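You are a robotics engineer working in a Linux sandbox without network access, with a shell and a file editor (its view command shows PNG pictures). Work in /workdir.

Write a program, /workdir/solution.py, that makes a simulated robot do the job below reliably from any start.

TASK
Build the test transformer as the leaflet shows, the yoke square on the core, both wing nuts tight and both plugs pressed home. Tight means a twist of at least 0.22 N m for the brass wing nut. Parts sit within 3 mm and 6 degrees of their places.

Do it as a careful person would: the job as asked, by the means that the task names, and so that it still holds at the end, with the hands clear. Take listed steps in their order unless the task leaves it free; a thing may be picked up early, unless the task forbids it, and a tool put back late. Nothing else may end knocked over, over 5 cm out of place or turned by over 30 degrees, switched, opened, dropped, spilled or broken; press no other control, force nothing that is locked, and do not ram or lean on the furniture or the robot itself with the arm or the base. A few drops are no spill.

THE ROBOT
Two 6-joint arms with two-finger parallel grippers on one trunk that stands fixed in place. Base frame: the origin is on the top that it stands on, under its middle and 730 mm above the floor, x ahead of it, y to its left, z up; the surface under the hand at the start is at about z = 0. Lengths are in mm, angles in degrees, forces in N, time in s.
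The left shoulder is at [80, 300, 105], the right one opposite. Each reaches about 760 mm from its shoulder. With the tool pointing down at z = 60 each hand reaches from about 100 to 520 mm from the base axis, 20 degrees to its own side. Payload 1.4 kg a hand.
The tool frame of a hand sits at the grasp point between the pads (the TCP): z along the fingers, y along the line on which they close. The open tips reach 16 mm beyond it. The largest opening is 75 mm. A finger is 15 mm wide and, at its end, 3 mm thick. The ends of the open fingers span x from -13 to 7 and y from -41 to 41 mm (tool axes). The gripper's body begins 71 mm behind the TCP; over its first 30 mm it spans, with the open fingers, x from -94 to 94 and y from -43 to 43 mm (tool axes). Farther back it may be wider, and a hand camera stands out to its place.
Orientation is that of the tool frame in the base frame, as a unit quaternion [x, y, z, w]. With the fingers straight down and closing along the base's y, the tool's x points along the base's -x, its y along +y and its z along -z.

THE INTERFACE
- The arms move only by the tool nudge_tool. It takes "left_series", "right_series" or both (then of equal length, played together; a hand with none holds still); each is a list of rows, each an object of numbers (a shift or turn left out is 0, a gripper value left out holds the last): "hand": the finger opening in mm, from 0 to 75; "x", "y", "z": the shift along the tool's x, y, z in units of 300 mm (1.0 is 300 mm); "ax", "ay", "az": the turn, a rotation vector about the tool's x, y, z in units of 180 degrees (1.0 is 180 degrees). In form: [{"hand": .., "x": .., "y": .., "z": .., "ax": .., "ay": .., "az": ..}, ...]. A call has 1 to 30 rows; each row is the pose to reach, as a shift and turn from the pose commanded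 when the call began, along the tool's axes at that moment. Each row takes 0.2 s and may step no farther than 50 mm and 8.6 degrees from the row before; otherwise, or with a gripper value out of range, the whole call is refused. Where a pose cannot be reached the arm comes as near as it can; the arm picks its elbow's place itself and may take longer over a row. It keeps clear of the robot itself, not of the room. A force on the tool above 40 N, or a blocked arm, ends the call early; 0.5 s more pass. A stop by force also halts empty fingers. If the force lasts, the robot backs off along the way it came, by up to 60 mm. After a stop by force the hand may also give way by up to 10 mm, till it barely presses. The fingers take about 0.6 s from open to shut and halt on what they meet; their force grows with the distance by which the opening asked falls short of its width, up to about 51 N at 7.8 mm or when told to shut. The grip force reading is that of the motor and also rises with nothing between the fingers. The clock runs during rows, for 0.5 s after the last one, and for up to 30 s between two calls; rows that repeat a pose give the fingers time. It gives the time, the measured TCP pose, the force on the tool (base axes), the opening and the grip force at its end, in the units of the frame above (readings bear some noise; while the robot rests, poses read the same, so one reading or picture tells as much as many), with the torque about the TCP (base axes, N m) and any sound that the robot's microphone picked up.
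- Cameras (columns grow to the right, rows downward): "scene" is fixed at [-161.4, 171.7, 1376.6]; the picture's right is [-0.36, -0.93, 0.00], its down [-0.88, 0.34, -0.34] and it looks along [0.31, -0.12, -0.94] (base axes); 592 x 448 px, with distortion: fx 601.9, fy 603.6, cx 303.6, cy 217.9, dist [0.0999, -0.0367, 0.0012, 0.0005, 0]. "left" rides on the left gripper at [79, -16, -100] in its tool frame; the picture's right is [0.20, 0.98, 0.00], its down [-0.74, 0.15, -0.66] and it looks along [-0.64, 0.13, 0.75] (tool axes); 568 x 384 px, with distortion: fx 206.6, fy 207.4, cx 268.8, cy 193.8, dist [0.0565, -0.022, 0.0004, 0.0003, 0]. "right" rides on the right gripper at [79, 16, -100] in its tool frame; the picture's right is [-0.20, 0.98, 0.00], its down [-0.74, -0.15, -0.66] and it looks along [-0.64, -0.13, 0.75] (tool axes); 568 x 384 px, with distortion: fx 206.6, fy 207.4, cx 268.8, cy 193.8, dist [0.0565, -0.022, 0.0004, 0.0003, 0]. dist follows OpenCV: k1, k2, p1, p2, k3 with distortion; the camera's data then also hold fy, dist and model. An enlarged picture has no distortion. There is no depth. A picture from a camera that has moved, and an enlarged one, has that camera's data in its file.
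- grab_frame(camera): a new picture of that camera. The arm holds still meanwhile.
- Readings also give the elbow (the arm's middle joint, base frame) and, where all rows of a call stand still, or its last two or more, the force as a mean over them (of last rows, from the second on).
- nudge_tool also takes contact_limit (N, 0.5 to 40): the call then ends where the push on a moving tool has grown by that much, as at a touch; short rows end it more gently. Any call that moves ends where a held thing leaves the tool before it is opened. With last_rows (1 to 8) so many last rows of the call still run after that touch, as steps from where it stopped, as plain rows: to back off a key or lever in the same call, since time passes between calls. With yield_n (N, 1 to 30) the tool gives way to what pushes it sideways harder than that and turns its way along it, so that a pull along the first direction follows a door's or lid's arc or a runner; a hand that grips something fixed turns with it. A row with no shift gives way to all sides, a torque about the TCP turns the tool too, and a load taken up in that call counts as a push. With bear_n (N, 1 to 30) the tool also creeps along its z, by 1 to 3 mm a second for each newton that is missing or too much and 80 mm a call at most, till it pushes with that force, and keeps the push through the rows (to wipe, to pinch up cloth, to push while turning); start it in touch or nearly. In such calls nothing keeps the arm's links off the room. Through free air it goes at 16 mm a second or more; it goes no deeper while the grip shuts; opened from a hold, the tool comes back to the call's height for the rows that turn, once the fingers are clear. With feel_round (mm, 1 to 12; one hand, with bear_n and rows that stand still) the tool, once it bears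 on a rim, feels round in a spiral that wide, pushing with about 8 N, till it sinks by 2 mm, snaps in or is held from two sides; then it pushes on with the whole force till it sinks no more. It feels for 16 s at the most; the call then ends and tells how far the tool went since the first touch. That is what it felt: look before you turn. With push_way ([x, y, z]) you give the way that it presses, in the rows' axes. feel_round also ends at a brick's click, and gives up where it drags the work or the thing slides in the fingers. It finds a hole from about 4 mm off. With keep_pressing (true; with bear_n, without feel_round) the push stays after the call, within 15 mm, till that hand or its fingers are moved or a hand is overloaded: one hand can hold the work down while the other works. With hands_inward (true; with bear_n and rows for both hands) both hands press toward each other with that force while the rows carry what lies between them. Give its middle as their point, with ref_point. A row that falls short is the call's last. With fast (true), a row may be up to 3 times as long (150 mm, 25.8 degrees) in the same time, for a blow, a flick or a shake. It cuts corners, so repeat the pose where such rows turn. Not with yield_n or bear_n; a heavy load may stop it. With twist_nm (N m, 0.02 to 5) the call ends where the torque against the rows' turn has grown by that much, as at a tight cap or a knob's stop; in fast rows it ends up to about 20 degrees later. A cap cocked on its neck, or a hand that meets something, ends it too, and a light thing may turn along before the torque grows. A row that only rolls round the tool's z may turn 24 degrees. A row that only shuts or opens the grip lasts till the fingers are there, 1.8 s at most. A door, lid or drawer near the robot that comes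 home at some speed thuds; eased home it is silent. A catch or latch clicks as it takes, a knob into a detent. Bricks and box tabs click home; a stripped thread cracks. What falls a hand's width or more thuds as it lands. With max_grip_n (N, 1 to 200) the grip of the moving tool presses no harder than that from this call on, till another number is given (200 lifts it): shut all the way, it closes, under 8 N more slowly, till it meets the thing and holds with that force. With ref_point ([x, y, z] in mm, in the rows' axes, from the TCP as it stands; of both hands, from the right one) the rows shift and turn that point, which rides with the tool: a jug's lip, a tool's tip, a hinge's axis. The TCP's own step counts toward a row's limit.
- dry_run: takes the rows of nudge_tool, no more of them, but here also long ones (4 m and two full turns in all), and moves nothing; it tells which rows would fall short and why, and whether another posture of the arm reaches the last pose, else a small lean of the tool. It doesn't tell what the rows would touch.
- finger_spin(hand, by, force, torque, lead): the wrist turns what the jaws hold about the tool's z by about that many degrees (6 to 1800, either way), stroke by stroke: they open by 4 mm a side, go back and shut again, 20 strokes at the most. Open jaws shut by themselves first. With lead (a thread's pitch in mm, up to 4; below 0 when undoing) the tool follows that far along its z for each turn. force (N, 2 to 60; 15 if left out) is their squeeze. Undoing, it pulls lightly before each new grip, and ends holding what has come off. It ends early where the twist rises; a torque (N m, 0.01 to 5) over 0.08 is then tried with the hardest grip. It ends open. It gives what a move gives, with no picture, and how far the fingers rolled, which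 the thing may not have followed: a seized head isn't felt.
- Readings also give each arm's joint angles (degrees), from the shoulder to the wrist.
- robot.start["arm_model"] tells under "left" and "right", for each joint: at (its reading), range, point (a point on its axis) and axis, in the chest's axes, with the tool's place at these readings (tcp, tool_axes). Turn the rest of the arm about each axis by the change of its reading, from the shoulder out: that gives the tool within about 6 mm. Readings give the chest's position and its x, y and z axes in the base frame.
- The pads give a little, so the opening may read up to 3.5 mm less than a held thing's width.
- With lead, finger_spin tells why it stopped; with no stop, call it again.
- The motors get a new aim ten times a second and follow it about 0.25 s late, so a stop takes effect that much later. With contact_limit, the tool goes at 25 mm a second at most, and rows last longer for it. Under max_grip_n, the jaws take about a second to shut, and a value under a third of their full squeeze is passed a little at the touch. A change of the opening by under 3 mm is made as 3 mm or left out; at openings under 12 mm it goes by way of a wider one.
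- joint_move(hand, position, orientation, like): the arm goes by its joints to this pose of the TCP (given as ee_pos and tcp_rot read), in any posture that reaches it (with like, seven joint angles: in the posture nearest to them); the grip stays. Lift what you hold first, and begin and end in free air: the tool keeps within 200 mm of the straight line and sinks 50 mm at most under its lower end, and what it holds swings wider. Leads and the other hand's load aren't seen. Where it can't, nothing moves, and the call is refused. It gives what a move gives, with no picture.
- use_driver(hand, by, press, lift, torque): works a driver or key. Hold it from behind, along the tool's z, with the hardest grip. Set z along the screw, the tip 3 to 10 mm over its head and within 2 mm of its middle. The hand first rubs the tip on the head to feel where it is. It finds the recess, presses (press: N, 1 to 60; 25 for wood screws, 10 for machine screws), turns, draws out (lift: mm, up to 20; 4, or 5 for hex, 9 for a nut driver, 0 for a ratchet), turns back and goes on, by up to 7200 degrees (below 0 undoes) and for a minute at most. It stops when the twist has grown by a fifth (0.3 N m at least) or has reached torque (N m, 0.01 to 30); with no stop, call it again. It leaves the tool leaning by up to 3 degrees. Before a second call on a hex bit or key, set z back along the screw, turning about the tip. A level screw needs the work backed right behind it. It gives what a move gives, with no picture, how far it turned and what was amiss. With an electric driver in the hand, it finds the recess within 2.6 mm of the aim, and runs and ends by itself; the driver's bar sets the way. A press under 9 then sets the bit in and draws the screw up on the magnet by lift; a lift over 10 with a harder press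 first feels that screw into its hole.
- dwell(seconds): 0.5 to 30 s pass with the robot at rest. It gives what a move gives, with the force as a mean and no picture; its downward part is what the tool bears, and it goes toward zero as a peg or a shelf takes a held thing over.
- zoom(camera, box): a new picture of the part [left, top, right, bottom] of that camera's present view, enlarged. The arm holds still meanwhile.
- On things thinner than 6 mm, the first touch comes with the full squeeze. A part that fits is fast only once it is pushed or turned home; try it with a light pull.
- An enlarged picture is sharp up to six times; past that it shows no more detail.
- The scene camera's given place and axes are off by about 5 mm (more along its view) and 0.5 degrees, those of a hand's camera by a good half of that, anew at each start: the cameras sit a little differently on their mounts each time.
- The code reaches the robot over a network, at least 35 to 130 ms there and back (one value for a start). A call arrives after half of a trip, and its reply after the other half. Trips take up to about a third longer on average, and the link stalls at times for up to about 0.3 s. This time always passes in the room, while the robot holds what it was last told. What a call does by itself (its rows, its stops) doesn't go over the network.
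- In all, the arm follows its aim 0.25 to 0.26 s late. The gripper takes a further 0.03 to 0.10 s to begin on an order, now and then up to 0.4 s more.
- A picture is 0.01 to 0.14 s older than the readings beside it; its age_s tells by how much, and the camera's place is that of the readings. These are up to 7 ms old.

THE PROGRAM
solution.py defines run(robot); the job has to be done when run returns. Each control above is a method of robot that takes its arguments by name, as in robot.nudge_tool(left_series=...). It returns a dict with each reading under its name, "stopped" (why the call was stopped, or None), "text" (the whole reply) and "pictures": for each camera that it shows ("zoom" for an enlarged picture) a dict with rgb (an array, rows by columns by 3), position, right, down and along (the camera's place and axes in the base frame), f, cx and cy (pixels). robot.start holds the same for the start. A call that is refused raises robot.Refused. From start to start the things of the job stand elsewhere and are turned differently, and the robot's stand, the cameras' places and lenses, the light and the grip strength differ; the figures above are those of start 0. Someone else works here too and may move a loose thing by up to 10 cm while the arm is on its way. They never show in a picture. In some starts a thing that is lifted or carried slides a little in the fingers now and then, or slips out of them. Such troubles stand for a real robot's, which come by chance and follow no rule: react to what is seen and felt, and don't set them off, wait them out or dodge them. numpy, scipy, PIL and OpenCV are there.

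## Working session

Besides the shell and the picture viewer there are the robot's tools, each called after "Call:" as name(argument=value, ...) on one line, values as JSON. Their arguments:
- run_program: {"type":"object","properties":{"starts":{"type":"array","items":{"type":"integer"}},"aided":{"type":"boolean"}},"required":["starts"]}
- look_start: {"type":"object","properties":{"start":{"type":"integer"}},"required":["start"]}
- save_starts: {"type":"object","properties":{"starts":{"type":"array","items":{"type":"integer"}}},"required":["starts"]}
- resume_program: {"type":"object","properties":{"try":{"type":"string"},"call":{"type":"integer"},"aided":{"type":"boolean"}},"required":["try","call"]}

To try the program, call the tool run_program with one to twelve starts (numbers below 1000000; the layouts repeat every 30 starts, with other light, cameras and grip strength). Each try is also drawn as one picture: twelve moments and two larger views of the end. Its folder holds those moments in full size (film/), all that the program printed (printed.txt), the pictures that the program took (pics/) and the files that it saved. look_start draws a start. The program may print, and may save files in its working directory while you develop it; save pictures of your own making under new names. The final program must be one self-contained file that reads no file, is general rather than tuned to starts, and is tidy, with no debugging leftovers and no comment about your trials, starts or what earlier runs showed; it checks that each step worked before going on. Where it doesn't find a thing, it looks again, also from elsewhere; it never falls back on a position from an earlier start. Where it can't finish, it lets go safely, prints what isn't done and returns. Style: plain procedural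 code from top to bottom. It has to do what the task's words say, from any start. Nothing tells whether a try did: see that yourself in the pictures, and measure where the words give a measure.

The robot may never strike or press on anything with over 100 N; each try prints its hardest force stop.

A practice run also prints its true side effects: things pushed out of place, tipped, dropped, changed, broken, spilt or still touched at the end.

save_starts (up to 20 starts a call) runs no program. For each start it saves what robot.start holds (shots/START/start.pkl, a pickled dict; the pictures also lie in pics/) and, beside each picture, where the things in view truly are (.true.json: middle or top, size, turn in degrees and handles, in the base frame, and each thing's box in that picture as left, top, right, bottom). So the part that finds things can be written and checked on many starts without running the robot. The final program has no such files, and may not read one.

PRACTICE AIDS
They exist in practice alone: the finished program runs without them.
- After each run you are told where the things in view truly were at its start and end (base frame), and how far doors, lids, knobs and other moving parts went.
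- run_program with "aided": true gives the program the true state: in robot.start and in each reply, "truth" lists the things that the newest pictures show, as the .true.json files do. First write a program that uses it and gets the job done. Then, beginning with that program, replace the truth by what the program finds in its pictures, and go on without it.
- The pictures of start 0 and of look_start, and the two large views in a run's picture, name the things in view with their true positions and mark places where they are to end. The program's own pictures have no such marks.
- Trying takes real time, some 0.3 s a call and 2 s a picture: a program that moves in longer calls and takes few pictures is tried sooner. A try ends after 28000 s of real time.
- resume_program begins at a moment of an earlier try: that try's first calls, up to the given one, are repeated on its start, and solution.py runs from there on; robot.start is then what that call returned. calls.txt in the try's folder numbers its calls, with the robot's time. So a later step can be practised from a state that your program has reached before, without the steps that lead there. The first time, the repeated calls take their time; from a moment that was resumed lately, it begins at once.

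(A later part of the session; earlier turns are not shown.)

```bash
cd /workdir; cat src/50_move.py src/60_look.py
```

```text
# ---------------------------------------------------------------- moving
# The joints are springs with friction. So each aim leads the angles that are wanted: by
# what friction holds back, by the sag under the load, and by the force to be exerted.

STIFFNESS = np.array([80, 80, 80, 10, 10, 10])  # N m per radian
FRICTION = np.array([0.15, 0.26, 0.25, 0.22, 0.2, 0.18])  # degrees
PARKED = {"left": np.array([35, -15, -5, 80, 0, 0.0]), "right": np.array([-35, -15, -5, 80, 0, 0.0])}
WEIGHTS = {"red coil": 3.0, "blue coil": 3.0, "yoke": 5.5, "bar": 0.8, "plate": 0.2}  # N


def note_readings(reply):
    S["time"] = reply["time"]
    S["snaps"] += "heard: snap" in reply["text"]
    for side in SIDES:
        pose = shift(*reply[side + "_ee_pos"])
        pose[:3, :3] = Rotation.from_quat(reply[side + "_tcp_rot"]).as_matrix()
        S[side].update(joints=solve(SHOULDER[side], pose), reading=pose, angles=reply[side + "_joint angles"],
                       width=reply[side + "_grip_width"], force=np.array(reply[side + "_ft_force"]),
                       twist=reply[side + "_moment"][2])


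def compliance(side, joints, point):
    """The matrix that takes a force (N) at a point, and a torque (N m), to the joints' give."""
    frames = true_chain(side, joints)
    axes = np.array([frame[:3, "xyz".index(axis)] for frame, (_, axis) in zip(frames, LINKS)])
    levers = (point - np.array([frame[:3, 3] for frame in frames[:6]])) / 1000
    return np.degrees(np.c_[np.cross(axes, levers), axes] / STIFFNESS[:, None])


def aim_for(side, joints, load=(0, 0, 0, 0, 0, 0), point=(0, 0, 14)):
    """The aim that keeps these angles while a point of the tool's frame exerts a force and a torque."""
    arm, tool = S[side], tool_at(side, joints)
    aim = joints + arm["droop"] + compliance(side, joints, apply(tool, point)) @ load
    if arm["holds"] in WEIGHTS:
        middle = apply(tool @ arm["grip"], S["parts"][arm["holds"]]["shape"]["corners"].mean(0))
        aim += compliance(side, joints, middle)[:, 2] * WEIGHTS[arm["holds"]]
    return aim


def settle(side):
    """Commands the pose that the arm has: rows count from the last command, and a stop leaves that unknown."""
    arm = S[side]
    aim = np.clip(aim_for(side, arm["joints"]), LOWEST, HIGHEST)
    pose = chain(SHOULDER[side], aim)[6]
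    with suppress(S["robot"].Refused):
        note_readings(S["robot"].joint_move(hand=side, position=pose[:3, 3].tolist(), like=list(arm["angles"]),
                                            orientation=Rotation.from_matrix(pose[:3, :3]).as_quat().tolist()))
        arm.update(aim=aim, adrift=False)
    note("SETTLE", side, not arm["adrift"], aim - arm["joints"])


def send(side, aims, opening=None, fast=False):
    """Plays joint aims as rows, with one opening or one for each. Tells why the robot stopped early, if it did."""
    arm, steps, aims = S[side], [], np.clip(aims, LOWEST - 1.5, HIGHEST + 1.5)
    for before, aim, hand in zip([arm["aim"], *aims], aims, np.broadcast_to(opening, len(aims))):
        count = 1 + int(strides(before, aim, 47, 25 if fast else 8.2))
        steps += [(step, hand) for step in np.linspace(before, aim, count + 1)[1:]]
    for first in range(0, len(steps), 30):
        back, rows = inv(chain(EYE, arm["aim"])[6]), []
        for aim, hand in steps[first:first + 30]:
            six = to_six(back @ chain(EYE, aim)[6]) / (300, 300, 300, 180, 180, 180)
            rows.append(dict(zip(("x", "y", "z", "ax", "ay", "az"), six.tolist())))
            if hand is not None:
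                rows[-1]["hand"] = arm["opening"] = float(hand)
        reply = S["robot"].nudge_tool(**{side + "_series": rows}, **({"fast": True} if fast else {}))
        note_readings(reply)
        arm["aim"] = aim
        if reply["stopped"] or "out of reach" in reply["text"]:
            note("STOPPED " + (reply["stopped"] or "out of reach"))
            for each in SIDES:
                S[each].update(aim=S[each]["joints"], adrift=True)
            return reply["stopped"] or "out of reach"
    return None


def play(side, path, opening=None, loads=None, point=(0, 0, 14), fast=False):
    """Leads the arm through these joint angles, with a load to exert at each if there is any."""
    arm, rubbing, aims = S[side], np.zeros(6), []
    if leeway(side, np.array(path)).min() < min(leeway(side, arm["joints"]), 0) - 0.5:
        return "out of reach"
    if arm["adrift"]:
        settle(side)
    for k, (before, joints) in enumerate(zip([arm["joints"], *path], path)):
        rubbing = np.clip(rubbing + (joints - before) / 0.08, -1, 1)
        aims.append(aim_for(side, joints, np.zeros(6) if loads is None else loads[k], point) + FRICTION * rubbing)
    return send(side, aims, opening, fast)


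def rows_along(way, millimetres=44.0, degrees=7.8):
    """Joint angles along a way, in steps no longer than that, which begin and end gently."""
    path, legs = [], list(zip(way, way[1:]))
    for k, (a, b) in enumerate(legs):
        length = strides(a, b, millimetres, degrees)
        head, tail = [0.5] * (k == 0), [0.5, 0.15] * (k == len(legs) - 1)
        steps = np.array(head + [1.0] * max(int(np.ceil(length - sum(head + tail))), not head + tail) + tail)
        path += [a + (b - a) * share for share in np.cumsum(steps) / steps.sum()]
    return path


def hinders(side, joints):
    """Whether an arm is near where the other one would be at these joint angles."""
    other = other_side(side)
    return gaps(moving_balls(other), tool_at(other, joints)[None], arm_obstacles(side), 70)[0] < 60


def travel(side, goal, opening=None):
    """Takes the arm round all that is known to the goal's joint angles. Tells whether it got there."""
    arm, other = S[side], other_side(side)
    if leeway(side, goal) < 0:
        return False
    if parked(other) and hinders(other, goal):
        travel(other, PARKED[other] * (2.7, 1, 1, 1, 1, 1))
    way = find_way(side, goal, opening, 12) or find_way(side, goal, opening, 6)
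    if way is None or play(side, rows_along([arm["joints"], *way], 32.0 if arm["holds"] else 44.0) + [goal], opening):
        return False
    if np.abs(goal - arm["joints"]).max() > 1.6:
        note("ASTRAY", side, goal - arm["joints"])
        arm["adrift"] = True
        return not play(side, rows_along([arm["joints"], goal])) and np.abs(goal - arm["joints"]).max() < 4
    arm["droop"] = arm["droop"] + 0.1 * np.clip(goal - arm["joints"], -0.6, 0.6)
    return True


def parked(side):
    return np.abs(S[side]["joints"] - PARKED[side]).max() < 3


def park(side):
    return parked(side) or travel(side, PARKED[side])


def line(side, start, goal, step):
    """Joint angles that take the tool straight from one pose to another, and gently to rest."""
    distance, angle = apart(start, goal)
    count = int(max(distance / step, angle / 3.5)) + 1
    shares = [*(np.arange(1, count) / count), 1 - 0.25 / count, 1]
    return list(joints_for(side, np.array([between(start, goal, share) for share in shares])))


def glide(side, goal, step=10.0, opening=None):
    return play(side, line(side, tool_at(side), goal, step), opening)


def downward(newtons):
    return np.array([0, 0, -newtons, 0, 0, 0.0])


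def lean_on(side, tool, point, before, force):
    """Lets a point of the tool, which stays over this pose, press down with a force that was another before."""
    joints = joints_for(side, shift(0, 0, (tool_at(side) - tool)[2, 3]) @ tool)
    return play(side, [joints] * 3, loads=[downward((before + force) / 2), downward(force), downward(force)], point=point)


def open_to(side, opening, rows=3):
    return send(side, [S[side]["aim"]] * rows, opening)


# ---------------------------------------------------------------- taking pictures

def camera_pose(shot):
    pose = shift(*shot["position"])
    pose[:3, :3] = Rotation.from_matrix(np.array([shot["right"], shot["down"], shot["along"]]).T).as_matrix()
    return pose


def box_around(lens, points):
    """The part of a camera's view that shows these points of its frame."""
    size = np.array(lens["rgb"].shape[1::-1])
    flat = points[:, :2] / np.maximum(points[:, 2:], 10)
    flat *= 1 + lens["dist"][0] * np.minimum(norm(flat), 1)[:, None] ** 2 * 0.7
    pixels = np.clip(flat * lens["f"] + (lens["cx"], lens["cy"]), 0, size)
    half = size / 2 * np.clip((np.ptp(pixels, axis=0) / size).max(), 1 / 6, 1)
    middle = np.clip((pixels.min(0) + pixels.max(0)) / 2, half, size - half)
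    return np.round(np.r_[middle - half, middle + half]).astype(int).tolist()


def enlarge(side, points):
    """An enlarged picture of a hand's camera that shows these points of its frame."""
    shot = S["robot"].zoom(camera=side, box=box_around(S[side]["lens"], points))["pictures"]["zoom"]
    S[side]["joints"] = solve(SHOULDER[side], camera_pose(shot) @ inv(S[side]["read mount"]))
    other = tool_at(other_side(side))
    return dict(prepare(shot, S[side]["mat"]), side=side, joints=S[side]["joints"], width=S[side]["width"],
                other=other if norm((other - tool_at(side))[:3, 3]) < 450 else None)


def around(centre, radius):
    """Points round a place, for framing it."""
    return centre + radius * np.vstack([np.eye(3), -np.eye(3)])


def camera_of(picture):
    return camera_at(picture["side"], picture["joints"])


def screens_for(picture, without=()):
    """What may hide things in a hand camera's picture, in its frame."""
    side, back = picture["side"], inv(camera_of(picture))
    screens = [(part["shape"], back @ part["pose"], 0.3) for name, part in S["parts"].items()
               if part["pose"] is not None and name not in without]
    hands = [(S[side], inv(S[side]["mount"]), picture["width"], 1.5)]
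    if picture["other"] is not None:
        hands.append((S[other_side(side)], back @ picture["other"], S[other_side(side)]["width"], 3.0))
    for arm, tool, width, growth in hands:
        screens.append((hand_model(round(width)), tool, growth))
        if arm["holds"] and arm["holds"] not in without:
            screens.append((S["parts"][arm["holds"]]["shape"], tool @ arm["grip"], 0.7))
    return screens


def viewpoints(side, target, distances, way=(0, 0, -1)):
    """Joint angles from which the camera has the target clear of the fingers, best first.

    Best is to look along the given way from the first distance, with little travel.
    """
    arm = S[side]
    heading = bearing(target - SHOULDER[side][:3, 3])
    turns = np.array([pointing(heading + h, t) for h in range(-120, 121, 20) for t in range(-30, 61, 6)])
    poses, costs = [], []
    for rank, distance in enumerate(distances):
        for above in (16, 23, 30):
            sight = turn("x", above)[:3, 2] * distance
            tools = turns.copy()
            tools[:, :3, 3] = target - turns[:, :3, :3] @ apply(arm["mount"], sight)
            slant = np.degrees(np.arccos(np.clip(turns[:, :3, :3] @ arm["mount"][:3, :3] @ unit(sight) @ way, -1, 1)))
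            poses.append(tools)
            costs.append(np.maximum(slant, 12) + 8 * rank)
    joints = joints_for(side, np.vstack(poses))
    costs = np.concatenate(costs) + 0.15 * np.abs(joints - arm["joints"]).max(1)
    balls, things = moving_balls(side), obstacles(side)
    usable = np.flatnonzero(leeway(side, joints) > 1)
    for k in usable[np.argsort(costs[usable])]:
        tool = tool_at(side, joints[k])
        if apply(tool, balls[:, :3])[:, 2].min() > S["headroom"] and arm_gap(side, joints[k], balls, things) > 18:
            yield joints[k]


def go_and_see(side, target, distances, way=(0, 0, -1)):
    """Brings the camera to where it sees the target well."""
    for _, joints in zip(range(4), viewpoints(side, np.asarray(target, float), distances, way)):
        if travel(side, joints):
            return True
    return False
```

```bash
cd /workdir; cat src/65_find.py
```

```text
# ---------------------------------------------------------------- finding the stand and the parts

# All things on the board, the large ones first, since they are then ruled out in the search for the small.
KINDS = {"stand": "stand", "red coil": "red coil", "blue coil": "blue coil", "plate": "plate", "bar": "bar",
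         "plate rack": "plate rack", "bar rack": "bar rack", "yoke": "yoke", "holder": "holder",
         "left spacer": "spacer", "right spacer": "spacer", "lamp plug": "lamp plug",
         "bridging plug": "bridging plug", "left nut": "nut", "right nut": "nut"}
LOOSE = [name for name in KINDS if name not in ("stand", "plate rack", "bar rack", "holder")]
PERIODS = {"spacer": 90, "red coil": 360, "blue coil": 360}  # the turns after which parts look the same; else 180
SMALL = ("nut", "lamp plug", "bridging plug")
LONG = ("yoke", "bar")  # these hide their seats from the hand that holds them, so the other hand watches


def begin(robot):
    S.clear()
    S.update(robot=robot, errors=np.zeros(39), stand=EYE, sightings=[], headroom=180, snaps=0, done=[], left={}, right={})
    S["parts"] = {name: {"kind": kind, "shape": SHAPES[kind], "pose": None, "seat": None, "last": None,
                         "refuted": [], "bad grips": []} for name, kind in KINDS.items()}
    note_readings(robot.start)
    for side in SIDES:
        arm, lens = S[side], robot.start["pictures"][side]
        mount = inv(arm["reading"]) @ camera_pose(lens)
        arm.update({"aim": arm["joints"], "opening": arm["width"], "holds": None, "grip": None, "lens": lens,
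                    "droop": np.zeros(6), "adrift": False, "read mount": mount, "mount": mount,
                    "mat": mat_tint(tints(lens["rgb"]))})


def spot_stand(side, target):
    """Looks for the stand from high over the table. Till it shows, all that is as low counts as in the way."""
    stand, area = S["parts"]["stand"], np.array([(150, -330), (520, 330)])
    S.update({"errors": np.r_[np.zeros(36), area.mean(0), 0], "sightings": [],
              "error doubt": spread(*ARM_DOUBT, *ARM_DOUBT, 14, 14, 4)})
    stand.update(shape=ANYWHERE, pose=stand_pose(), seat=EYE)
    if not (park(other_side(side)) and go_and_see(side, target, (400, 360, 320), unit(np.array((4, 0, -9))))):
        return False
    stand["shape"] = SHAPES["stand"]
    picture = enlarge(side, apply(inv(camera_at(side)), block(*area.T, (0, 0))))
    depths = depth_map(picture, screens_for(picture, ["stand"]))
    ways = [(shift(0, 0, z), range(-30, 31, 10)) for z in (0, -20, 20)]
    found = guesses(stand["shape"], ways, picture, camera_of(picture), depths, area)
    for score, pose, _ in sorted(found, key=lambda guess: -guess[0])[:3]:
        sight = (pose @ shift(0, 0, 40) - camera_of(picture))[:3, 3]
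        S["errors"][36:] = *(pose[:3, 3] - sight / sight[2] * pose[2, 3])[:2], bearing(pose[:2, 0])
        stand["pose"] = stand_pose()
        note("spot", score, pose[:3, 3], S["errors"][36:])
        if see_stand(side, (-10, 0, 60), 150):
            return True
    return False


def find_fingertips(side):
    """Corrects the camera's place on the hand by the open fingertips."""
    arm = S[side]
    back, half = inv(arm["read mount"]), arm["width"] / 2
    pictures = [enlarge(side, apply(back, block((-10, 8), (y - 5, y + 5), (0, 20)))) for y in (-half, half)]
    doubt = carry(arm["read mount"]) @ spread(3, 3, 5, 0.1, 0.1, 0.1) @ carry(arm["read mount"]).T
    tips = tips_model(arm["width"])
    fits = [refine(tips, shift(x, y, z) @ back, pictures, [], doubt, (30, 22, 15, 10, 6, 4, 3), back)
            for x in (-3.5, 0, 3.5) for y in (-3, 0, 3) for z in (-8, 0, 8)]
    best = max(fits, key=lambda fit: fit["met"])
    print("tips", side, round(best["met"], 2), (best["pose"] @ inv(back))[:3, 3].round(1))
    if best["met"] > 0.72:
        arm["mount"] = inv(best["pose"])
    return best["met"] > 0.72


def see_stand(side, about=(0, 0, 70), radius=130):
    """Looks at the stand from where the hand is, and calibrates by it. Tells whether it showed."""
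    picture = enlarge(side, around(apply(inv(camera_at(side)) @ stand_pose(), about), radius))
    doubt = 2 * sight_doubt(side, picture["joints"], stand_pose())
    fit = match(S["parts"]["stand"]["shape"], inv(camera_of(picture)) @ stand_pose(), picture,
                screens_for(picture, ["stand"]), doubt, 0.7)
    note("stand", fit)
    if fit["met"] < 0.58 or fit["count"] < 40:
        return False
    doubt = np.linalg.inv(fit["information"] + 1e-3 * np.eye(6))
    S["sightings"].append((side, picture["joints"], fit["pose"] @ inv(S["stand"]), doubt, None))
    calibrate()
    return True


def follow_stand(side):
    """Looks whether the stand has been moved, with all that is on it, and notes that."""
    built = {name: part for name, part in S["parts"].items() if part["seat"] is not None}
    middle, shape = apply(stand_pose(), (-10, 0, 50)), built["stand"]["shape"]
    if not (park(other_side(side)) and go_and_see(side, middle, (300, 260, 230), unit(np.array((6, 0, -8))))):
        return
    picture = enlarge(side, around(apply(inv(camera_at(side)), middle), 190))
    camera, screens, fits = camera_of(picture), screens_for(picture, built), []
    found = guesses(shape, [(EYE, range(-40, 41, 10))], picture, camera, depth_map(picture, screens), board_area(60))
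    for _, pose, step in [(1, stand_pose(), 6), *sorted(found, key=lambda guess: -guess[0])[:4]]:
        for unsure in (step, 2):
            mounted = [(part["shape"], inv(camera) @ pose @ part["seat"], 0.7) for part in built.values()
                       if part["shape"] is not shape]
            fit = match(shape, inv(camera) @ pose, picture, screens + mounted,
                        planar_doubt(shape, pose, unsure, unsure, 2, 0.6, 0.6, unsure / 2), 0.7)
            pose = level(camera @ fit["pose"], 0)
        fits.append((fit["met"] * min(1, fit["count"] / 100), pose))
    met, pose = max(fits, key=lambda entry: entry[0])
    note("FOLLOW STAND", met, miss_of(pose, stand_pose()))
    if met > 0.65 and (np.array(apart(pose, stand_pose())) > (3.5, 1.5)).any():
        S["stand"] = inv(board_pose()) @ pose
        for part in built.values():
            part["pose"] = pose @ part["seat"]


def calibrate_arm(side):
    """Shows the stand to a hand's camera from several sides."""
    inward, tips, count = (-1 if side == "left" else 1), False, 0
    for way in ((7, 0, -7), (4, 4 * inward, -8), (0, 7 * inward, -7), (6, 3 * inward, -6), (2, 0, -9)):
        if (count < 3 or not tips) and go_and_see(side, apply(stand_pose(), (-10, 0, 60)), (260, 230, 200), unit(np.array(way))):
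            tips = tips or find_fingertips(side)
            count += see_stand(side, (-10, 0, 60), 150)
    return tips and count >= 2


def find_stand():
    """Raises the arms, finds the stand, and calibrates both arms by it. Tells whether that worked."""
    for side in SIDES:
        play(side, rows_along([S[side]["joints"], np.r_[S[side]["joints"][0], PARKED[side][1:]], PARKED[side]]))
    return any(spot_stand(side, (x, y, 30)) and all(calibrate_arm(arm) and park(arm) for arm in (side, other_side(side)))
               for side, x, y in (("left", 260, 0), ("right", 260, 0), ("left", 330, 110), ("right", 330, -110)))


def board_area(margin=0.0):
    return board_pose()[:2, 3] + np.array([(-150 - margin, -445 - margin), (185, 445 + margin)])


def over_mat(pose):
    low, high = board_area(-20)
    return ((low < pose[:2, 3]) & (pose[:2, 3] < high)).all()


def overlaps(name, pose):
    """Whether a part at this pose would lie deep inside a thing that is known."""
    others = things_around("holder" if "plug" in name and pose[2, 2] > 0.7 else None)[1:]
    return gap(held_balls(S["parts"][name]["shape"], EYE), pose, others) < -4.5


def pins_show(shape, pose, picture, depths):
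    """How much speaks for a plug's pins being where this pose has them; 0 unless they would show against the mat."""
    points = apply(pose, [(0, y, -z) for y in (-9.5, 9.5) for z in np.linspace(3, 14, 12)])
    points -= 2.2 * unit(points)
    pixels = to_pixels(picture, points)
    seen = in_picture(picture, pixels) & ~hidden(points, [(shape, pose, -0.2)]) & np.isinf(look_up(depths, pixels, 4))
    return np.mean(seen * (look_up(paint_map(picture, "brass"), pixels, 2) - 0.3))


def plausible(name, pose):
    """How much a part that seems to lie at this pose is to be believed, from 0 to 1."""
    part, holder = S["parts"][name], S["parts"]["holder"]["pose"]
    trust = 0.8 ** sum(norm(pose[:3, 3] - place) < 15 for place in part["refuted"])
    if "coil" in name and pose[2, 2] < 0.7:  # its far end may hide the sockets
        trust *= 0.88
    if "plug" in name and pose[2, 2] > 0.7 and holder is not None:  # it only stands in the holder's holes
        trust *= np.interp(norm(apply(holder, [(0, 40, 16), (0, -40, 16)]) - pose[:3, 3]).min(), (5, 15), (1, 0.7))
    if name == "bridging plug" and not over_mat(pose):  # shade on the table has its paint
        trust *= 0.8
    return trust


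def search(name, pictures, usual=True, starts=(), floor=MAT):
    """Looks for a part at these poses and all over the pictures, and notes where it lies if it is there."""
    part, found, tried, fits = S["parts"][name], [], [], []
    shape, small = part["shape"], part["kind"] in SMALL
    ways = rests(part["kind"])[:1 + small + (part["kind"] == "nut") if usual else None]
    ways, part["pose"] = [(shift(0, 0, floor - MAT) @ rest, turns) for rest, turns in ways], None
    area = board_area(55 if small or "coil" in name else 0 if usual else 25)
    for picture in pictures:
        screens = screens_for(picture, ["stand"] * (floor > MAT))
        view = picture, screens, depth_map(picture, screens)
        known = depth_map(picture, screens_for(picture, ["holder"])) if name == "bridging plug" and floor == MAT else view[2]
        found += [(*guess, view) for guess in guesses(shape, ways, picture, camera_of(picture), known, area)]
    found.sort(key=lambda guess: -guess[0])
    for score, pose, step, (picture, screens, depths) in [(2, pose, 4.0, view) for pose in starts] + found:
        if len(tried) == 10 or score < max(0.35, 0.7 * found[0][0] if found else 0):
            break
        if any(seen is picture and apart(pose, other)[0] < 15 and apart(pose, other)[1] < 25 for seen, other in tried):
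            continue
        tried.append((picture, pose))
        doubt = planar_doubt(shape, pose, step, step, 3, 1 + 5 * small, 1 + 5 * small, 7)
        both = [match(shape, inv(camera_of(picture)) @ pose, picture, screens, doubt, 0.8, depths)]
        if name == "bridging plug" and pose[2, 2] < 0.7:
            both.append(judge(dict(both[0], pose=both[0]["pose"] @ shift(0, 0, 26) @ turn("y", 180)), shape, picture, depths))
        for fit in both:
            pose, worth = camera_of(picture) @ fit["pose"], fit["worth"] * min(1, fit["seen"] + 0.15)
            if worth > 0.56 and (score == 2 or not overlaps(name, pose)):
                worth += 0.7 * pins_show(shape, fit["pose"], picture, depths) if "plug" in name else 0
                fits.append((worth * plausible(name, pose), fit, picture))
    note("search " + name, max(fits, key=lambda entry: entry[0])[1] if fits else None)
    if fits:
        note_pose(name, *max(fits, key=lambda entry: entry[0])[1:])
    return bool(fits)


def note_pose(name, fit, picture):
    """Notes where a part was seen. One that lies level on the mat or its rack also calibrates the arm."""
    part, pose = S["parts"][name], camera_of(picture) @ fit["pose"]
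    height = rests(part["kind"])[0][0][2, 3]
    sure = part["kind"] not in SMALL and fit["worth"] > 0.75 and fit["seen"] > 0.7
    if sure and abs(pose[2, 3] - height) < 5 and apart(pose, level(pose, height))[1] < 3:
        doubt = np.linalg.inv(fit["information"] + 1e-3 * np.eye(6)) + spread(0, 0, 0.5, 0.2, 0.2, 0)
        S["sightings"].append((picture["side"], picture["joints"], fit["pose"], doubt, height))
        calibrate()
    part["pose"] = pose = camera_of(picture) @ fit["pose"]
    if name + " rack" in S["parts"] and S["parts"][name + " rack"]["pose"] is None and abs(pose[2, 3] - MAT - 12) < 5:
        S["parts"][name + " rack"]["pose"] = level(pose, MAT)


def survey(side, places, distances=(290, 250, 215)):
    """Pictures of these places on the board."""
    pictures = []
    for x, y in places:
        target = apply(board_pose(), (x, y, MAT))
        if go_and_see(side, target, distances):
            pictures.append(enlarge(side, apply(inv(camera_at(side)), target + block((-100, 100), (-125, 125), (0, 0)))))
    return pictures


def at_rest(kind, pose):
    """The pose in which a part would rest that was seen like this, or None if it is near none."""
    middle = SHAPES[kind]["corners"].mean(0)
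    for rest, _ in rests(kind):
        spin = pose[:3, :3] @ rest[:3, :3].T
        near = turn("z", bearing((spin[0, 0] + spin[1, 1], spin[1, 0] - spin[0, 1]))) @ rest
        miss = apply(pose, middle) - apply(near, middle)
        if abs(miss[2]) < 4 and apart(pose, near)[1] < (11 if kind == "nut" else 6):
            return shift(*miss[:2]) @ near
    return None


def frame_part(side, shape, pose, margin):
    """An enlarged picture of a model at this pose."""
    corners = shape["corners"]
    return enlarge(side, apply(inv(camera_at(side)) @ pose, corners + margin * np.sign(corners - corners.mean(0))))


def see_part(side, name, unsure=4.0):
    """Looks at a loose part from where the hand is, and if unsure all round it. Tells whether it showed."""
    part = S["parts"][name]
    shape, rest = part["shape"], at_rest(part["kind"], part["pose"])
    pose, tilt = (part["pose"], 5) if rest is None else (rest, 1)
    if unsure > 3 and part["kind"] in SMALL:
        return search(name, [frame_part(side, shape, pose, 12 + 2 * unsure)], False, [pose])
    picture = frame_part(side, shape, pose, 4 + 2 * unsure)
    doubt = planar_doubt(shape, pose, unsure, unsure, 3 if rest is None else 1.5, tilt, tilt, 1 + unsure)
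    fit = match(shape, inv(camera_of(picture)) @ pose, picture, screens_for(picture, [name]), doubt, 0.8)
    note("see " + name, fit)
    if fit["worth"] > (0.72 if unsure > 3 else 0.56):
        note_pose(name, fit, picture)
        return True
    return unsure > 3 and search(name, [frame_part(side, shape, pose, 50)], False, [camera_of(picture) @ fit["pose"], pose])


def near_side(pose):
    return "left" if pose[1, 3] > stand_pose()[1, 3] else "right"


def over_stand(pose):
    return (np.abs(apply(inv(stand_pose()), pose[:3, 3])[:2]) < (60, 115)).all()


def look_round(usual=True, aside=0):
    """Pictures the whole board, and finds all that is loose on it anew."""
    pictures = []
    for side, s in zip(SIDES, (1, -1)):
        park(other_side(side))
        places = ((-50, 130), (95, 130), (95, 270), (95, 390), (-50, 390), (-50, 270))
        pictures += survey(side, [(x - aside, s * (y - aside)) for x, y in places])
    park("right")
    loose = [name for name, part in S["parts"].items() if part["seat"] is None and "rack" not in name]
    for name in loose:
        S["parts"][name]["pose"] = None
    for name in loose:
        if not search(name, pictures) and not usual:
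            search(name, pictures, False)


def grip_doubt(side, scale):
    """How a held part may have slid and swung between the pads."""
    lever = carry(inv(S[side]["grip"]) @ shift(0, 0, 8))
    return lever @ spread(scale, 0.7, scale, 1.0, 2 * scale, 1.0) @ lever.T


def note_grip(side, grip, slack=1.0):
    """Notes how a part was seen in the hand, but for what the pads would not let it do."""
    arm, pad = S[side], shift(0, 0, 8)
    most = np.array([99, slack, 99, 2.5 * slack, 180, 2.5 * slack])
    slip = np.clip(to_six(inv(pad) @ grip @ arm["taken at"] @ pad), -most, most)
    arm["grip"] = pad @ from_six(slip) @ inv(arm["taken at"] @ pad)


def see_held(side, unsure=2.0):
    """Looks how the part sits in the hand. Tells whether it is there."""
    arm = S[side]
    shape, back = S["parts"][arm["holds"]]["shape"], inv(arm["mount"])
    picture = frame_part(side, shape, tool_at(side) @ arm["grip"], 4 + 2 * unsure)
    screens = [(hand_model(round(picture["width"])), back, 1.5)]
    for scale in (unsure, 3 * unsure):
        fit = match(shape, back @ arm["grip"], picture, screens, grip_doubt(side, scale), 0.75)
        note("held " + arm["holds"], fit)
        if fit["worth"] > 0.55 or (fit["met"] > 0.68 and fit["worth"] > 0.4):
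            print("   moved in hand", to_six(shift(0, 0, -8) @ arm["mount"] @ fit["pose"] @ inv(arm["grip"]) @ shift(0, 0, 8)).round(1))
            note_grip(side, arm["mount"] @ fit["pose"])
            return True
    return False


def note(what, fit=None, *more):
    if isinstance(fit, dict): print("%6.1f %s met %.2f like %.2f seen %.2f n %d" % (S.get("time", 0), what, fit["met"], fit["like"], fit["seen"], fit["count"]))
    else: print("%6.1f" % S.get("time", 0), what, *([] if fit is None else [fit]), *more)
```

```bash
cd /workdir; cat src/70_grips.py src/90_build.py
```

```text
# ---------------------------------------------------------------- choosing a grip

ALONG_X, ALONG_Y, ALONG_Z = turn("z", 90), EYE, turn("x", 90)
HUB = 11  # the height of a nut's hub
COIL_SITES = ([(shift(x, 0, z) @ ALONG_Y, 56, (x != 0) * 8 + (z < 9) * 8) for x in (0, -16, 16) for z in (48.75, 1.25)]
              + [(shift(x, y, 25) @ ALONG_Z, 50, 8) for x, y in ((0, 20), (0, -20), (18, 0), (0, 0))])
# Where the pads may meet a part: (a frame whose y is the line on which they close, the width there, a cost).
SITES = {"spacer": [(way @ shift(x, 0, 6), 48, abs(x) / 4) for way in (ALONG_X, ALONG_Y) for x in (0, -12, 12)],
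         "red coil": COIL_SITES, "blue coil": COIL_SITES,
         "plate": [(shift(0, y, 4.5) @ ALONG_X, 48, abs(y) / 4) for y in (0, -20, 20)],
         "yoke": [(shift(0, 0, 17) @ ALONG_X, 26, 0)],
         "bar": [(shift(0, 0, 6) @ ALONG_X, 22, 0)],
         "nut": [(shift(0, 0, 14), 34, 0)],
         "lying nut": [(shift(x, 0, 5.5) @ ALONG_Z, HUB, 0) for x in (-4.6, 4.6)],
         "bridging plug": [(shift(0, 0, 15), 32, 0), (shift(0, 0, 17) @ ALONG_X, 13, 3)],
         "lamp plug": [(shift(0, 0, 10), 32, 0), (shift(0, 0, 11) @ ALONG_X, 13, 3)]}
# The points of a pad (x, z) that may come to lie on a site; the farther from its edges, the better.
PAD = [(-2, 0), (-1, 4), (0, 7)] + [(x, z) for z in (9, 10, 11, 12, 13) for x in (-3, 0, 3)]
ROOMY, NARROW = 13, 6  # by how much the fingers open beyond a part's width


@lru_cache(maxsize=None)
def grips(kind):
    """All grips on a kind of part: the tool's poses in its frame, the widths and the costs."""
    rows = [(site @ turn("y", angle) @ turn("z", flip) @ shift(-x, 0, -z), width, cost + (z / 6.5) ** 2 + abs(x) / 6)
            for site, width, cost in SITES[kind] for angle in range(0, 360, 5) for flip in (0, 180)
            for x, z in ([(0.5, 13.3)] if kind == "lying nut" else PAD)]
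    tools, widths, costs = (np.array(column) for column in zip(*rows))
    return tools, widths, costs + 15 * tools[:, 1, 2] ** 2 * (kind == "lying nut")  # aslant, a finger wedges between the wings


def lying_nut(name, pose):
    return S["parts"][name]["kind"] == "nut" and pose[2, 2] < 0.7


def strain(side, tools, rises):
    """What it costs an arm to have the tool at these poses and above them; infinite where it can't."""
    spare = np.min([leeway(side, joints_for(side, shift(0, 0, rise) @ tools)) for rise in rises], axis=0)
    tilt = np.degrees(np.arccos(np.clip(-tools[..., 2, 2], -1, 1)))
    return np.where((spare > 2.5) & (tilt < 80), 0.5 * np.maximum(9 - spare, 0) + (tilt / 35) ** 2, np.inf)


def crowding(side, tools, openings, things, rises, slack=0.0):
    """What it costs to have the arm this near to things, here and on its way up; infinite where it touches.

    With slack, it may at a high cost use up so many mm of what its model has to spare.
    """
    links = np.min([link_gaps(side, np.nan_to_num(joints_for(side, shift(0, 0, rise) @ tools)), things)
                    for rise in {rises[0], rises[-1]}], axis=0)
    costs = np.where(links > 8 - 2 * slack, np.maximum(18 - links, 0) / 2 + 5 * np.maximum(8 - links, 0), np.inf)
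    for opening in np.unique(openings):
        own, balls = openings == opening, hand_balls(side, min(opening, 75))
        least = np.min([gaps(balls, shift(0, 0, rise) @ tools[own], things[1:], 6) for rise in rises], axis=0)
        free = (least > 0.2 - slack) & (gaps(balls, tools[own], things[:1], 1) > -0.3)
        costs[own] += np.where(free, 5 * (1 - least / 6) ** 2 + 20 * np.maximum(0.2 - least, 0), np.inf)
    return costs


def above_mat(tools, widths):
    tips = np.array([(x, s, z) for x, z in ((6, 16), (-5, 16), (-75, -45), (97, -107)) for s in (-1, 1)], float)
    heights = tools[..., 2, [0, 2]] @ tips[:, [0, 2]].T + tools[..., 2, 3:]
    return heights.min(-1) - np.abs(tools[..., 2, 1]) * (widths / 2 + 5) > MAT - 0.3


def cheapest(costs, more):
    """The index with the least cost once a further cost is added, which is only worked out where it matters."""
    order = np.argsort(costs)[:np.isfinite(costs).sum()]
    best, least = None, np.inf
    for first in range(0, min(len(order), 6000), 150):
        some = order[first:first + 150]
        if costs[some[0]] >= least:
            break
        totals = costs[some] + more(some)
        if totals.min() < least:
            best, least = some[totals.argmin()], totals.min()
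    return best, least


def choose_grip(side, name, start, goals, entry, goal_costs=0.0):
    """The best grip for taking a part from a pose to one of the goals: (cost, side, tool in the part, width, goal)."""
    goals = shift(0, 0, 20) @ start[None] if goals is None else goals
    part = S["parts"][name]
    tools, widths, costs = grips("lying nut" if lying_nut(name, start) else part["kind"])
    itself = (part["shape"], inv(start))
    for bad_side, bad, penalty in part["bad grips"]:
        costs = costs + penalty * (bad_side == side) * ((tools[:, :3, :3] * bad[:3, :3]).sum((1, 2)) > 2.85)
    costs = costs + np.where(above_mat(start @ tools, widths) | (not over_mat(start)), strain(side, start @ tools, (0, 60)), np.inf)
    tools, widths, costs = (column[np.isfinite(costs)] for column in (tools, widths, costs))
    ends = goals[:, None] @ tools
    costs = np.where(above_mat(ends, widths), costs + strain(side, ends, (0, entry + 25)), np.inf)
    overlook = ends[..., 2, :3] @ (S[side]["mount"][:3, 3] - (0, 0, 10))
    costs += np.where(overlook > 12, np.maximum(75 - overlook, 0) / 6 + 8 * (overlook < 45), np.inf)
    if part["kind"] in SMALL and entry < 10:  # from straight above, a part hides the stud or the sockets
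        costs += 0.8 * np.maximum(overlook - 116, 0)
    costs += np.reshape(goal_costs, (-1, 1))
    things = things_around(name)

    def more(some):
        goal, grip = np.unravel_index(some, costs.shape)
        taking = crowding(side, start @ tools[grip], widths[grip] + NARROW, things, (0, 12, 30, 60))
        taking += np.minimum(crowding(side, start @ tools[grip], widths[grip] + 30, things, (60, 80, 105)), 20)
        taking += crowding(side, start @ tools[grip], widths[grip] + 14, things[:1] + [itself], (0, 12))
        if over_stand(start):
            taking += crowding(side, start @ tools[grip] @ shift(0, 0, 1), widths[grip], things, (0,), 1.0)
        leaving = crowding(side, ends[goal, grip], widths[grip] + NARROW, things, np.arange(0, entry + 20, 14), 1.5)
        if lying_nut(name, start):
            leaving += crowding(side, ends[goal, grip] @ shift(0, 0, -16), widths[grip] + ROOMY, things, (0, 25))
        return taking + np.maximum(leaving, crowding(side, ends[goal, grip], widths[grip], things, (0,), 1.0))

    best, cost = cheapest(costs.ravel(), more)
    if best is None:
        return np.inf, side, None, None, None
    goal, grip = np.unravel_index(best, costs.shape)
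    far_side = (start[1, 3] + goals[goal][1, 3] - 2 * stand_pose()[1, 3]) * (-1 if side == "left" else 1)
    return cost + 4 * (far_side > 0), side, tools[grip], widths[grip], goals[goal]


def free_spots(name, near):
    """Places on the mat with room to put a part down and take it anew: in turn handy for one arm and for both."""
    part, things = S["parts"][name], things_around(name)[1:]
    places = np.array([board_pose() @ shift(x, y, 25) for x in range(-115, 111, 25) for y in range(-385, 386, 35)])
    half = min(np.ptp(part["shape"]["corners"], axis=0).max() / 2, 45)
    room = gaps(np.zeros((1, 4)), places, things, 170) - half
    spans = np.array([norm(places[:, :2, 3] - SHOULDER[side][:2, 3]) for side in SIDES])
    costs = np.maximum(70 - room, 0) + 0.08 * norm(places[:, :2, 3] - near[:2])
    spots, usable = [], (room > 15) & ((inv(board_pose()) @ places)[:, 0, 3] > half - 134)
    for strain_ in (0.2 * np.abs(spans.min(0) - 290), 0.4 * spans.max(0)) * 2:
        if usable.any():
            spots.append(places[np.where(usable, costs + strain_, np.inf).argmin(), :2, 3])
            usable &= norm(places[:, :2, 3] - spots[-1]) > 55
    return spots


def stops_at(name, spot):
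    """The poses in which a part may be left at this place, clear of other things."""
    part = S["parts"][name]
    ways = [rest for rest, _ in rests(part["kind"]) if rest[2, 3] < MAT + 0.1 or part["kind"] not in ("plate", "bar")]
    stops = np.array([shift(*spot) @ turn("z", angle) @ shift(*-apply(rest, part["shape"]["corners"].mean(0))[:2]) @ rest
                      for rest in (ways[:1] if "plug" in name else ways) for angle in range(0, 360, 30)])
    return stops[gaps(held_balls(part["shape"], EYE), stops, things_around(name)[1:]) > 8]


def leaning_at(spot, lean):
    """The poses in which a nut touches the mat at this place with its wings leaning by that much."""
    return np.array([shift(*spot, 2) @ turn("z", angle) @ resting(SHAPES["nut"], turn("y", way * lean))
                     for angle in ROUND for way in (1, -1)])


def stages_at(name, spot, goals, entry):
    """The poses in which a part may be left here on its way to the goals, and what going on from them costs.

    A lying nut is left on the rim of its hub, from where it tips upright.
    """
    if lying_nut(name, S["parts"][name]["pose"]):
        return leaning_at(spot, 30), np.zeros(2 * len(ROUND))
    stops = stops_at(name, spot)
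    onward = np.array([min(choose_grip(side, name, stop, goals, entry)[0] for side in SIDES) for stop in stops])
    good = stops[np.isfinite(onward)]
    nearness = [min((apart(stop, other)[1] for other in good), default=np.inf) for stop in stops]
    return stops, np.minimum(onward, 60 + np.array(nearness) / 3)


def plan(name, goals, entry):
    """The next move that brings a part toward one of its goals, or None, and whether it ends there.

    Where no grip suits both ends, the part is first put down elsewhere, turned or stood up.
    """
    start = S["parts"][name]["pose"]
    direct = min((choose_grip(side, name, start, goals, entry) for side in SIDES), key=lambda move: move[0])
    best, least = (direct[1:], True), direct[0]
    takers = [side for side in SIDES if least > 22 and np.isfinite(choose_grip(side, name, start, None, 0)[0])]
    for rank, spot in enumerate(free_spots(name, start[:3, 3]) if takers else []):
        if least < 25 + 10 * rank:
            break
        stops, onward = stages_at(name, spot, goals, entry)
        for side in takers if np.isfinite(onward).any() else []:
            move = choose_grip(side, name, start, stops, 35, onward)
            if move[0] < least:
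                best, least = (move[1:], False), move[0]
    return best if np.isfinite(least) else (None, False)


def plan_push(side, name):
    """A push with shut fingers that gives a cramped part more room: the tool's pose at its start, and its shift."""
    part = S["parts"][name]
    things, points = things_around(name), held_balls(part["shape"], EYE)
    middle = apply(part["pose"], part["shape"]["corners"].mean(0))
    outline = apply(part["pose"], points[:, :3]) - middle
    height = max(middle[2] + outline[:, 2].min(), MAT) + 5
    funnel = np.array([(0, 0, z, radius) for z, radius in ((30, 0), (60, 25), (100, 60))], float)
    slants = [(tilt, 0) for tilt in (-15, 0, 12, 24, 36)] + [(10, lean) for lean in (-35, -20, 20, 35)]
    turns = np.array([pointing(heading, *slant) for heading in range(0, 360, 15) for slant in slants])
    pushes = []
    for angle in range(0, 360, 15):
        way = turn("z", angle)[:3, 0]
        behind = -(outline @ way)[np.abs(outline @ turn("z", angle)[:3, 1]) < 12].min()
        for length in (30, 50, 70):
            passed = gaps(points, np.array([shift(*way * d) @ part["pose"] for d in np.linspace(0, length, 8)]), things[1:])
            end = middle + way * length
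            room = min(passed[-1], 20) + 0.4 * gaps(funnel, shift(*end[:2])[None], things[1:], 40)[0] - 0.05 * length
            inside = np.minimum(end[:2] - board_area()[0], board_area()[1] - (60, 0) - end[:2]).min()
            if passed.min() > min(passed[0], 3) - 1.5:
                pushes.append((room + 0.4 * min(inside - 45, 0), way, behind, length))
    for _, way, behind, length in sorted(pushes, key=lambda push: -push[0])[:25]:
        tools = np.vstack([shift(*(middle - way * (behind + d))[:2], height) @ turns @ shift(0, 0, -14) for d in (8, 15)])
        costs = strain(side, tools, (0, 50))
        tools, costs, shut = tools[np.isfinite(costs)], costs[np.isfinite(costs)], np.zeros(np.isfinite(costs).sum(), int)
        costs += crowding(side, tools, shut, things + [(part["shape"], inv(part["pose"]))], (0, 15, 30, 50))
        for along in np.linspace(0, length + 18, 4)[1:]:
            tools, shut, costs = (column[np.isfinite(costs)] for column in (tools, shut, costs))
            later = shift(*way * along) @ tools
            costs += strain(side, later, (0,)) + crowding(side, later, shut, things, (0,))
        if np.isfinite(costs).any():
            return tools[costs.argmin()], way * (length + 18)
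    return None, None


# ---------------------------------------------------------------- the job

# The leaflet's steps: the part, its base, where the hand leaves it there, and the height above that at which it enters.
STEPS = [("left spacer", "stand", shift(0, 42, 54), 66), ("right spacer", "stand", shift(0, -42, 54), 66),
         ("red coil", "stand", shift(0, 42, 62), 58), ("blue coil", "stand", shift(0, -42, 62), 58),
         ("plate", "stand", shift(0, 0, 112), 8), ("yoke", "stand", shift(0, 0, 120), 0), ("bar", "stand", shift(0, 0, 146), 22),
         ("left nut", "stand", shift(0, 90, 160.5), 7.5), ("right nut", "stand", shift(0, -90, 160.5), 7.5),
         ("bridging plug", "red coil", shift(0, 0, 7) @ HOME, 8), ("lamp plug", "blue coil", shift(0, 0, 7) @ HOME, 8)]


def swap_twins(name, only_if_nearer):
    """Lets the left and the right one of a pair of loose parts change names. Tells whether they did."""
    if not name.startswith("left"):
        return False
    one, other = S["parts"][name], S["parts"][name.replace("left", "right")]
    if other["pose"] is None or (only_if_nearer and one["pose"] is not None and one["pose"][1, 3] > other["pose"][1, 3]):
        return False
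    S["parts"][name], S["parts"][name.replace("left", "right")] = other, one
    return True


def secure(eye, name, base, seat):
    """Finishes a part that was left on its seat and checks it. Tells whether it is as the leaflet wants it."""
    part = S["parts"][name]
    if part["kind"] == "nut":
        done = screw_down(name)
        seat = inv(stand_pose()) @ part["pose"] if done else None
    elif "plug" in name:
        done, seat = press_home(eye, name, base), HOME
    else:
        seen = inspect(eye, name, base, seat)
        done = seen is not None and sits(name, seen, seat)
    part["seat"] = S["parts"][base]["seat"] @ seat if done else None
    if done:
        part["pose"] = stand_pose() @ part["seat"]
    return done


def fit_part(name, base, seat, entry):
    """Does one step of the leaflet, and makes up for what goes wrong in it. Tells whether it is done."""
    swap_twins(name, True)
    side, swapped, misses, doubts = "right", False, 0, 0
    for _ in range(24):
        part = S["parts"][name]
        if any(S[side]["holds"] for side in SIDES) or (part["pose"] is None and not find(name)):
            return False
        snap("plan " + name)
        step = 30 if part["kind"] == "nut" else PERIODS.get(part["kind"], 180)
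        goals = np.array([S["parts"][base]["pose"] @ seat @ turn("z", angle) for angle in range(0, 360, step)])
        small, end = part["kind"] in SMALL, shift(0, 0, -7) @ goals[0]
        if started(part["pose"], end) if small else sits(name, part["pose"], goals[0]):
            if secure(side, name, base, seat):
                return True
            if part["pose"] is None or small and started(part["pose"], end):
                continue
        if small and misses > 3 and push(name):
            misses = 0
            continue
        move, final = plan(name, goals, entry)
        if move is None:
            if not swapped and swap_twins(name, False):
                swapped = True
            elif not make_room(name):
                if doubts == 2:
                    return False
                doubts += 1
                part = S["parts"][name]
                part.update(pose=None, last=part["pose"])
            continue
        side, grip, width, goal = move
        note("PLAN " + name, side, final, "tilt %.0f > %.0f" % (np.degrees(np.arccos(-(part["pose"] @ grip)[2, 2])), np.degrees(np.arccos(-(goal @ grip)[2, 2]))), "width", width, "to", goal[:3, 3])
        turned_seat = inv(S["parts"][base]["pose"]) @ goal
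        misses = 0 if pick(side, name, grip, width) else misses + 1
        if misses:
            note("WENT WRONG pick " + name)
            free_hand(side)
        elif not (set_on(side, base, turned_seat, entry) if final else put_down(side, goal)):
            note("WENT WRONG place " + name)
            blame(side, name, grip, 20 if holding(side) else 5)
            free_hand(side)
            if final:
                follow_stand(side)
        elif final and secure(other_side(side) if name in LONG else side, name, base, seat):
            return True
    return False


def build():
    """Builds the transformer step by step, as far as that works."""
    if not find_stand():
        return
    S["headroom"] = 95
    look_round()
    for name, *place in STEPS:
        if not fit_part(name, *place):
            return
        note("DONE " + name)
        S["done"].append(name)
        if name == "bar":
            del S["parts"]["bar"]
            S["parts"]["stand"].update(kind="stand with bar", shape=SHAPES["stand with bar"])


def run(robot):
    begin(robot)
    try:
        build()
    except robot.Refused as refusal:
        print("The robot refused a call:", refusal)
    for side in SIDES:
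        with suppress(robot.Refused):
            free_hand(side)
            park(side)
    undone = [name for name, *_ in STEPS if name not in S["done"]]
    print("Not done: " + ", ".join(undone) if undone else "The transformer is built.")
```

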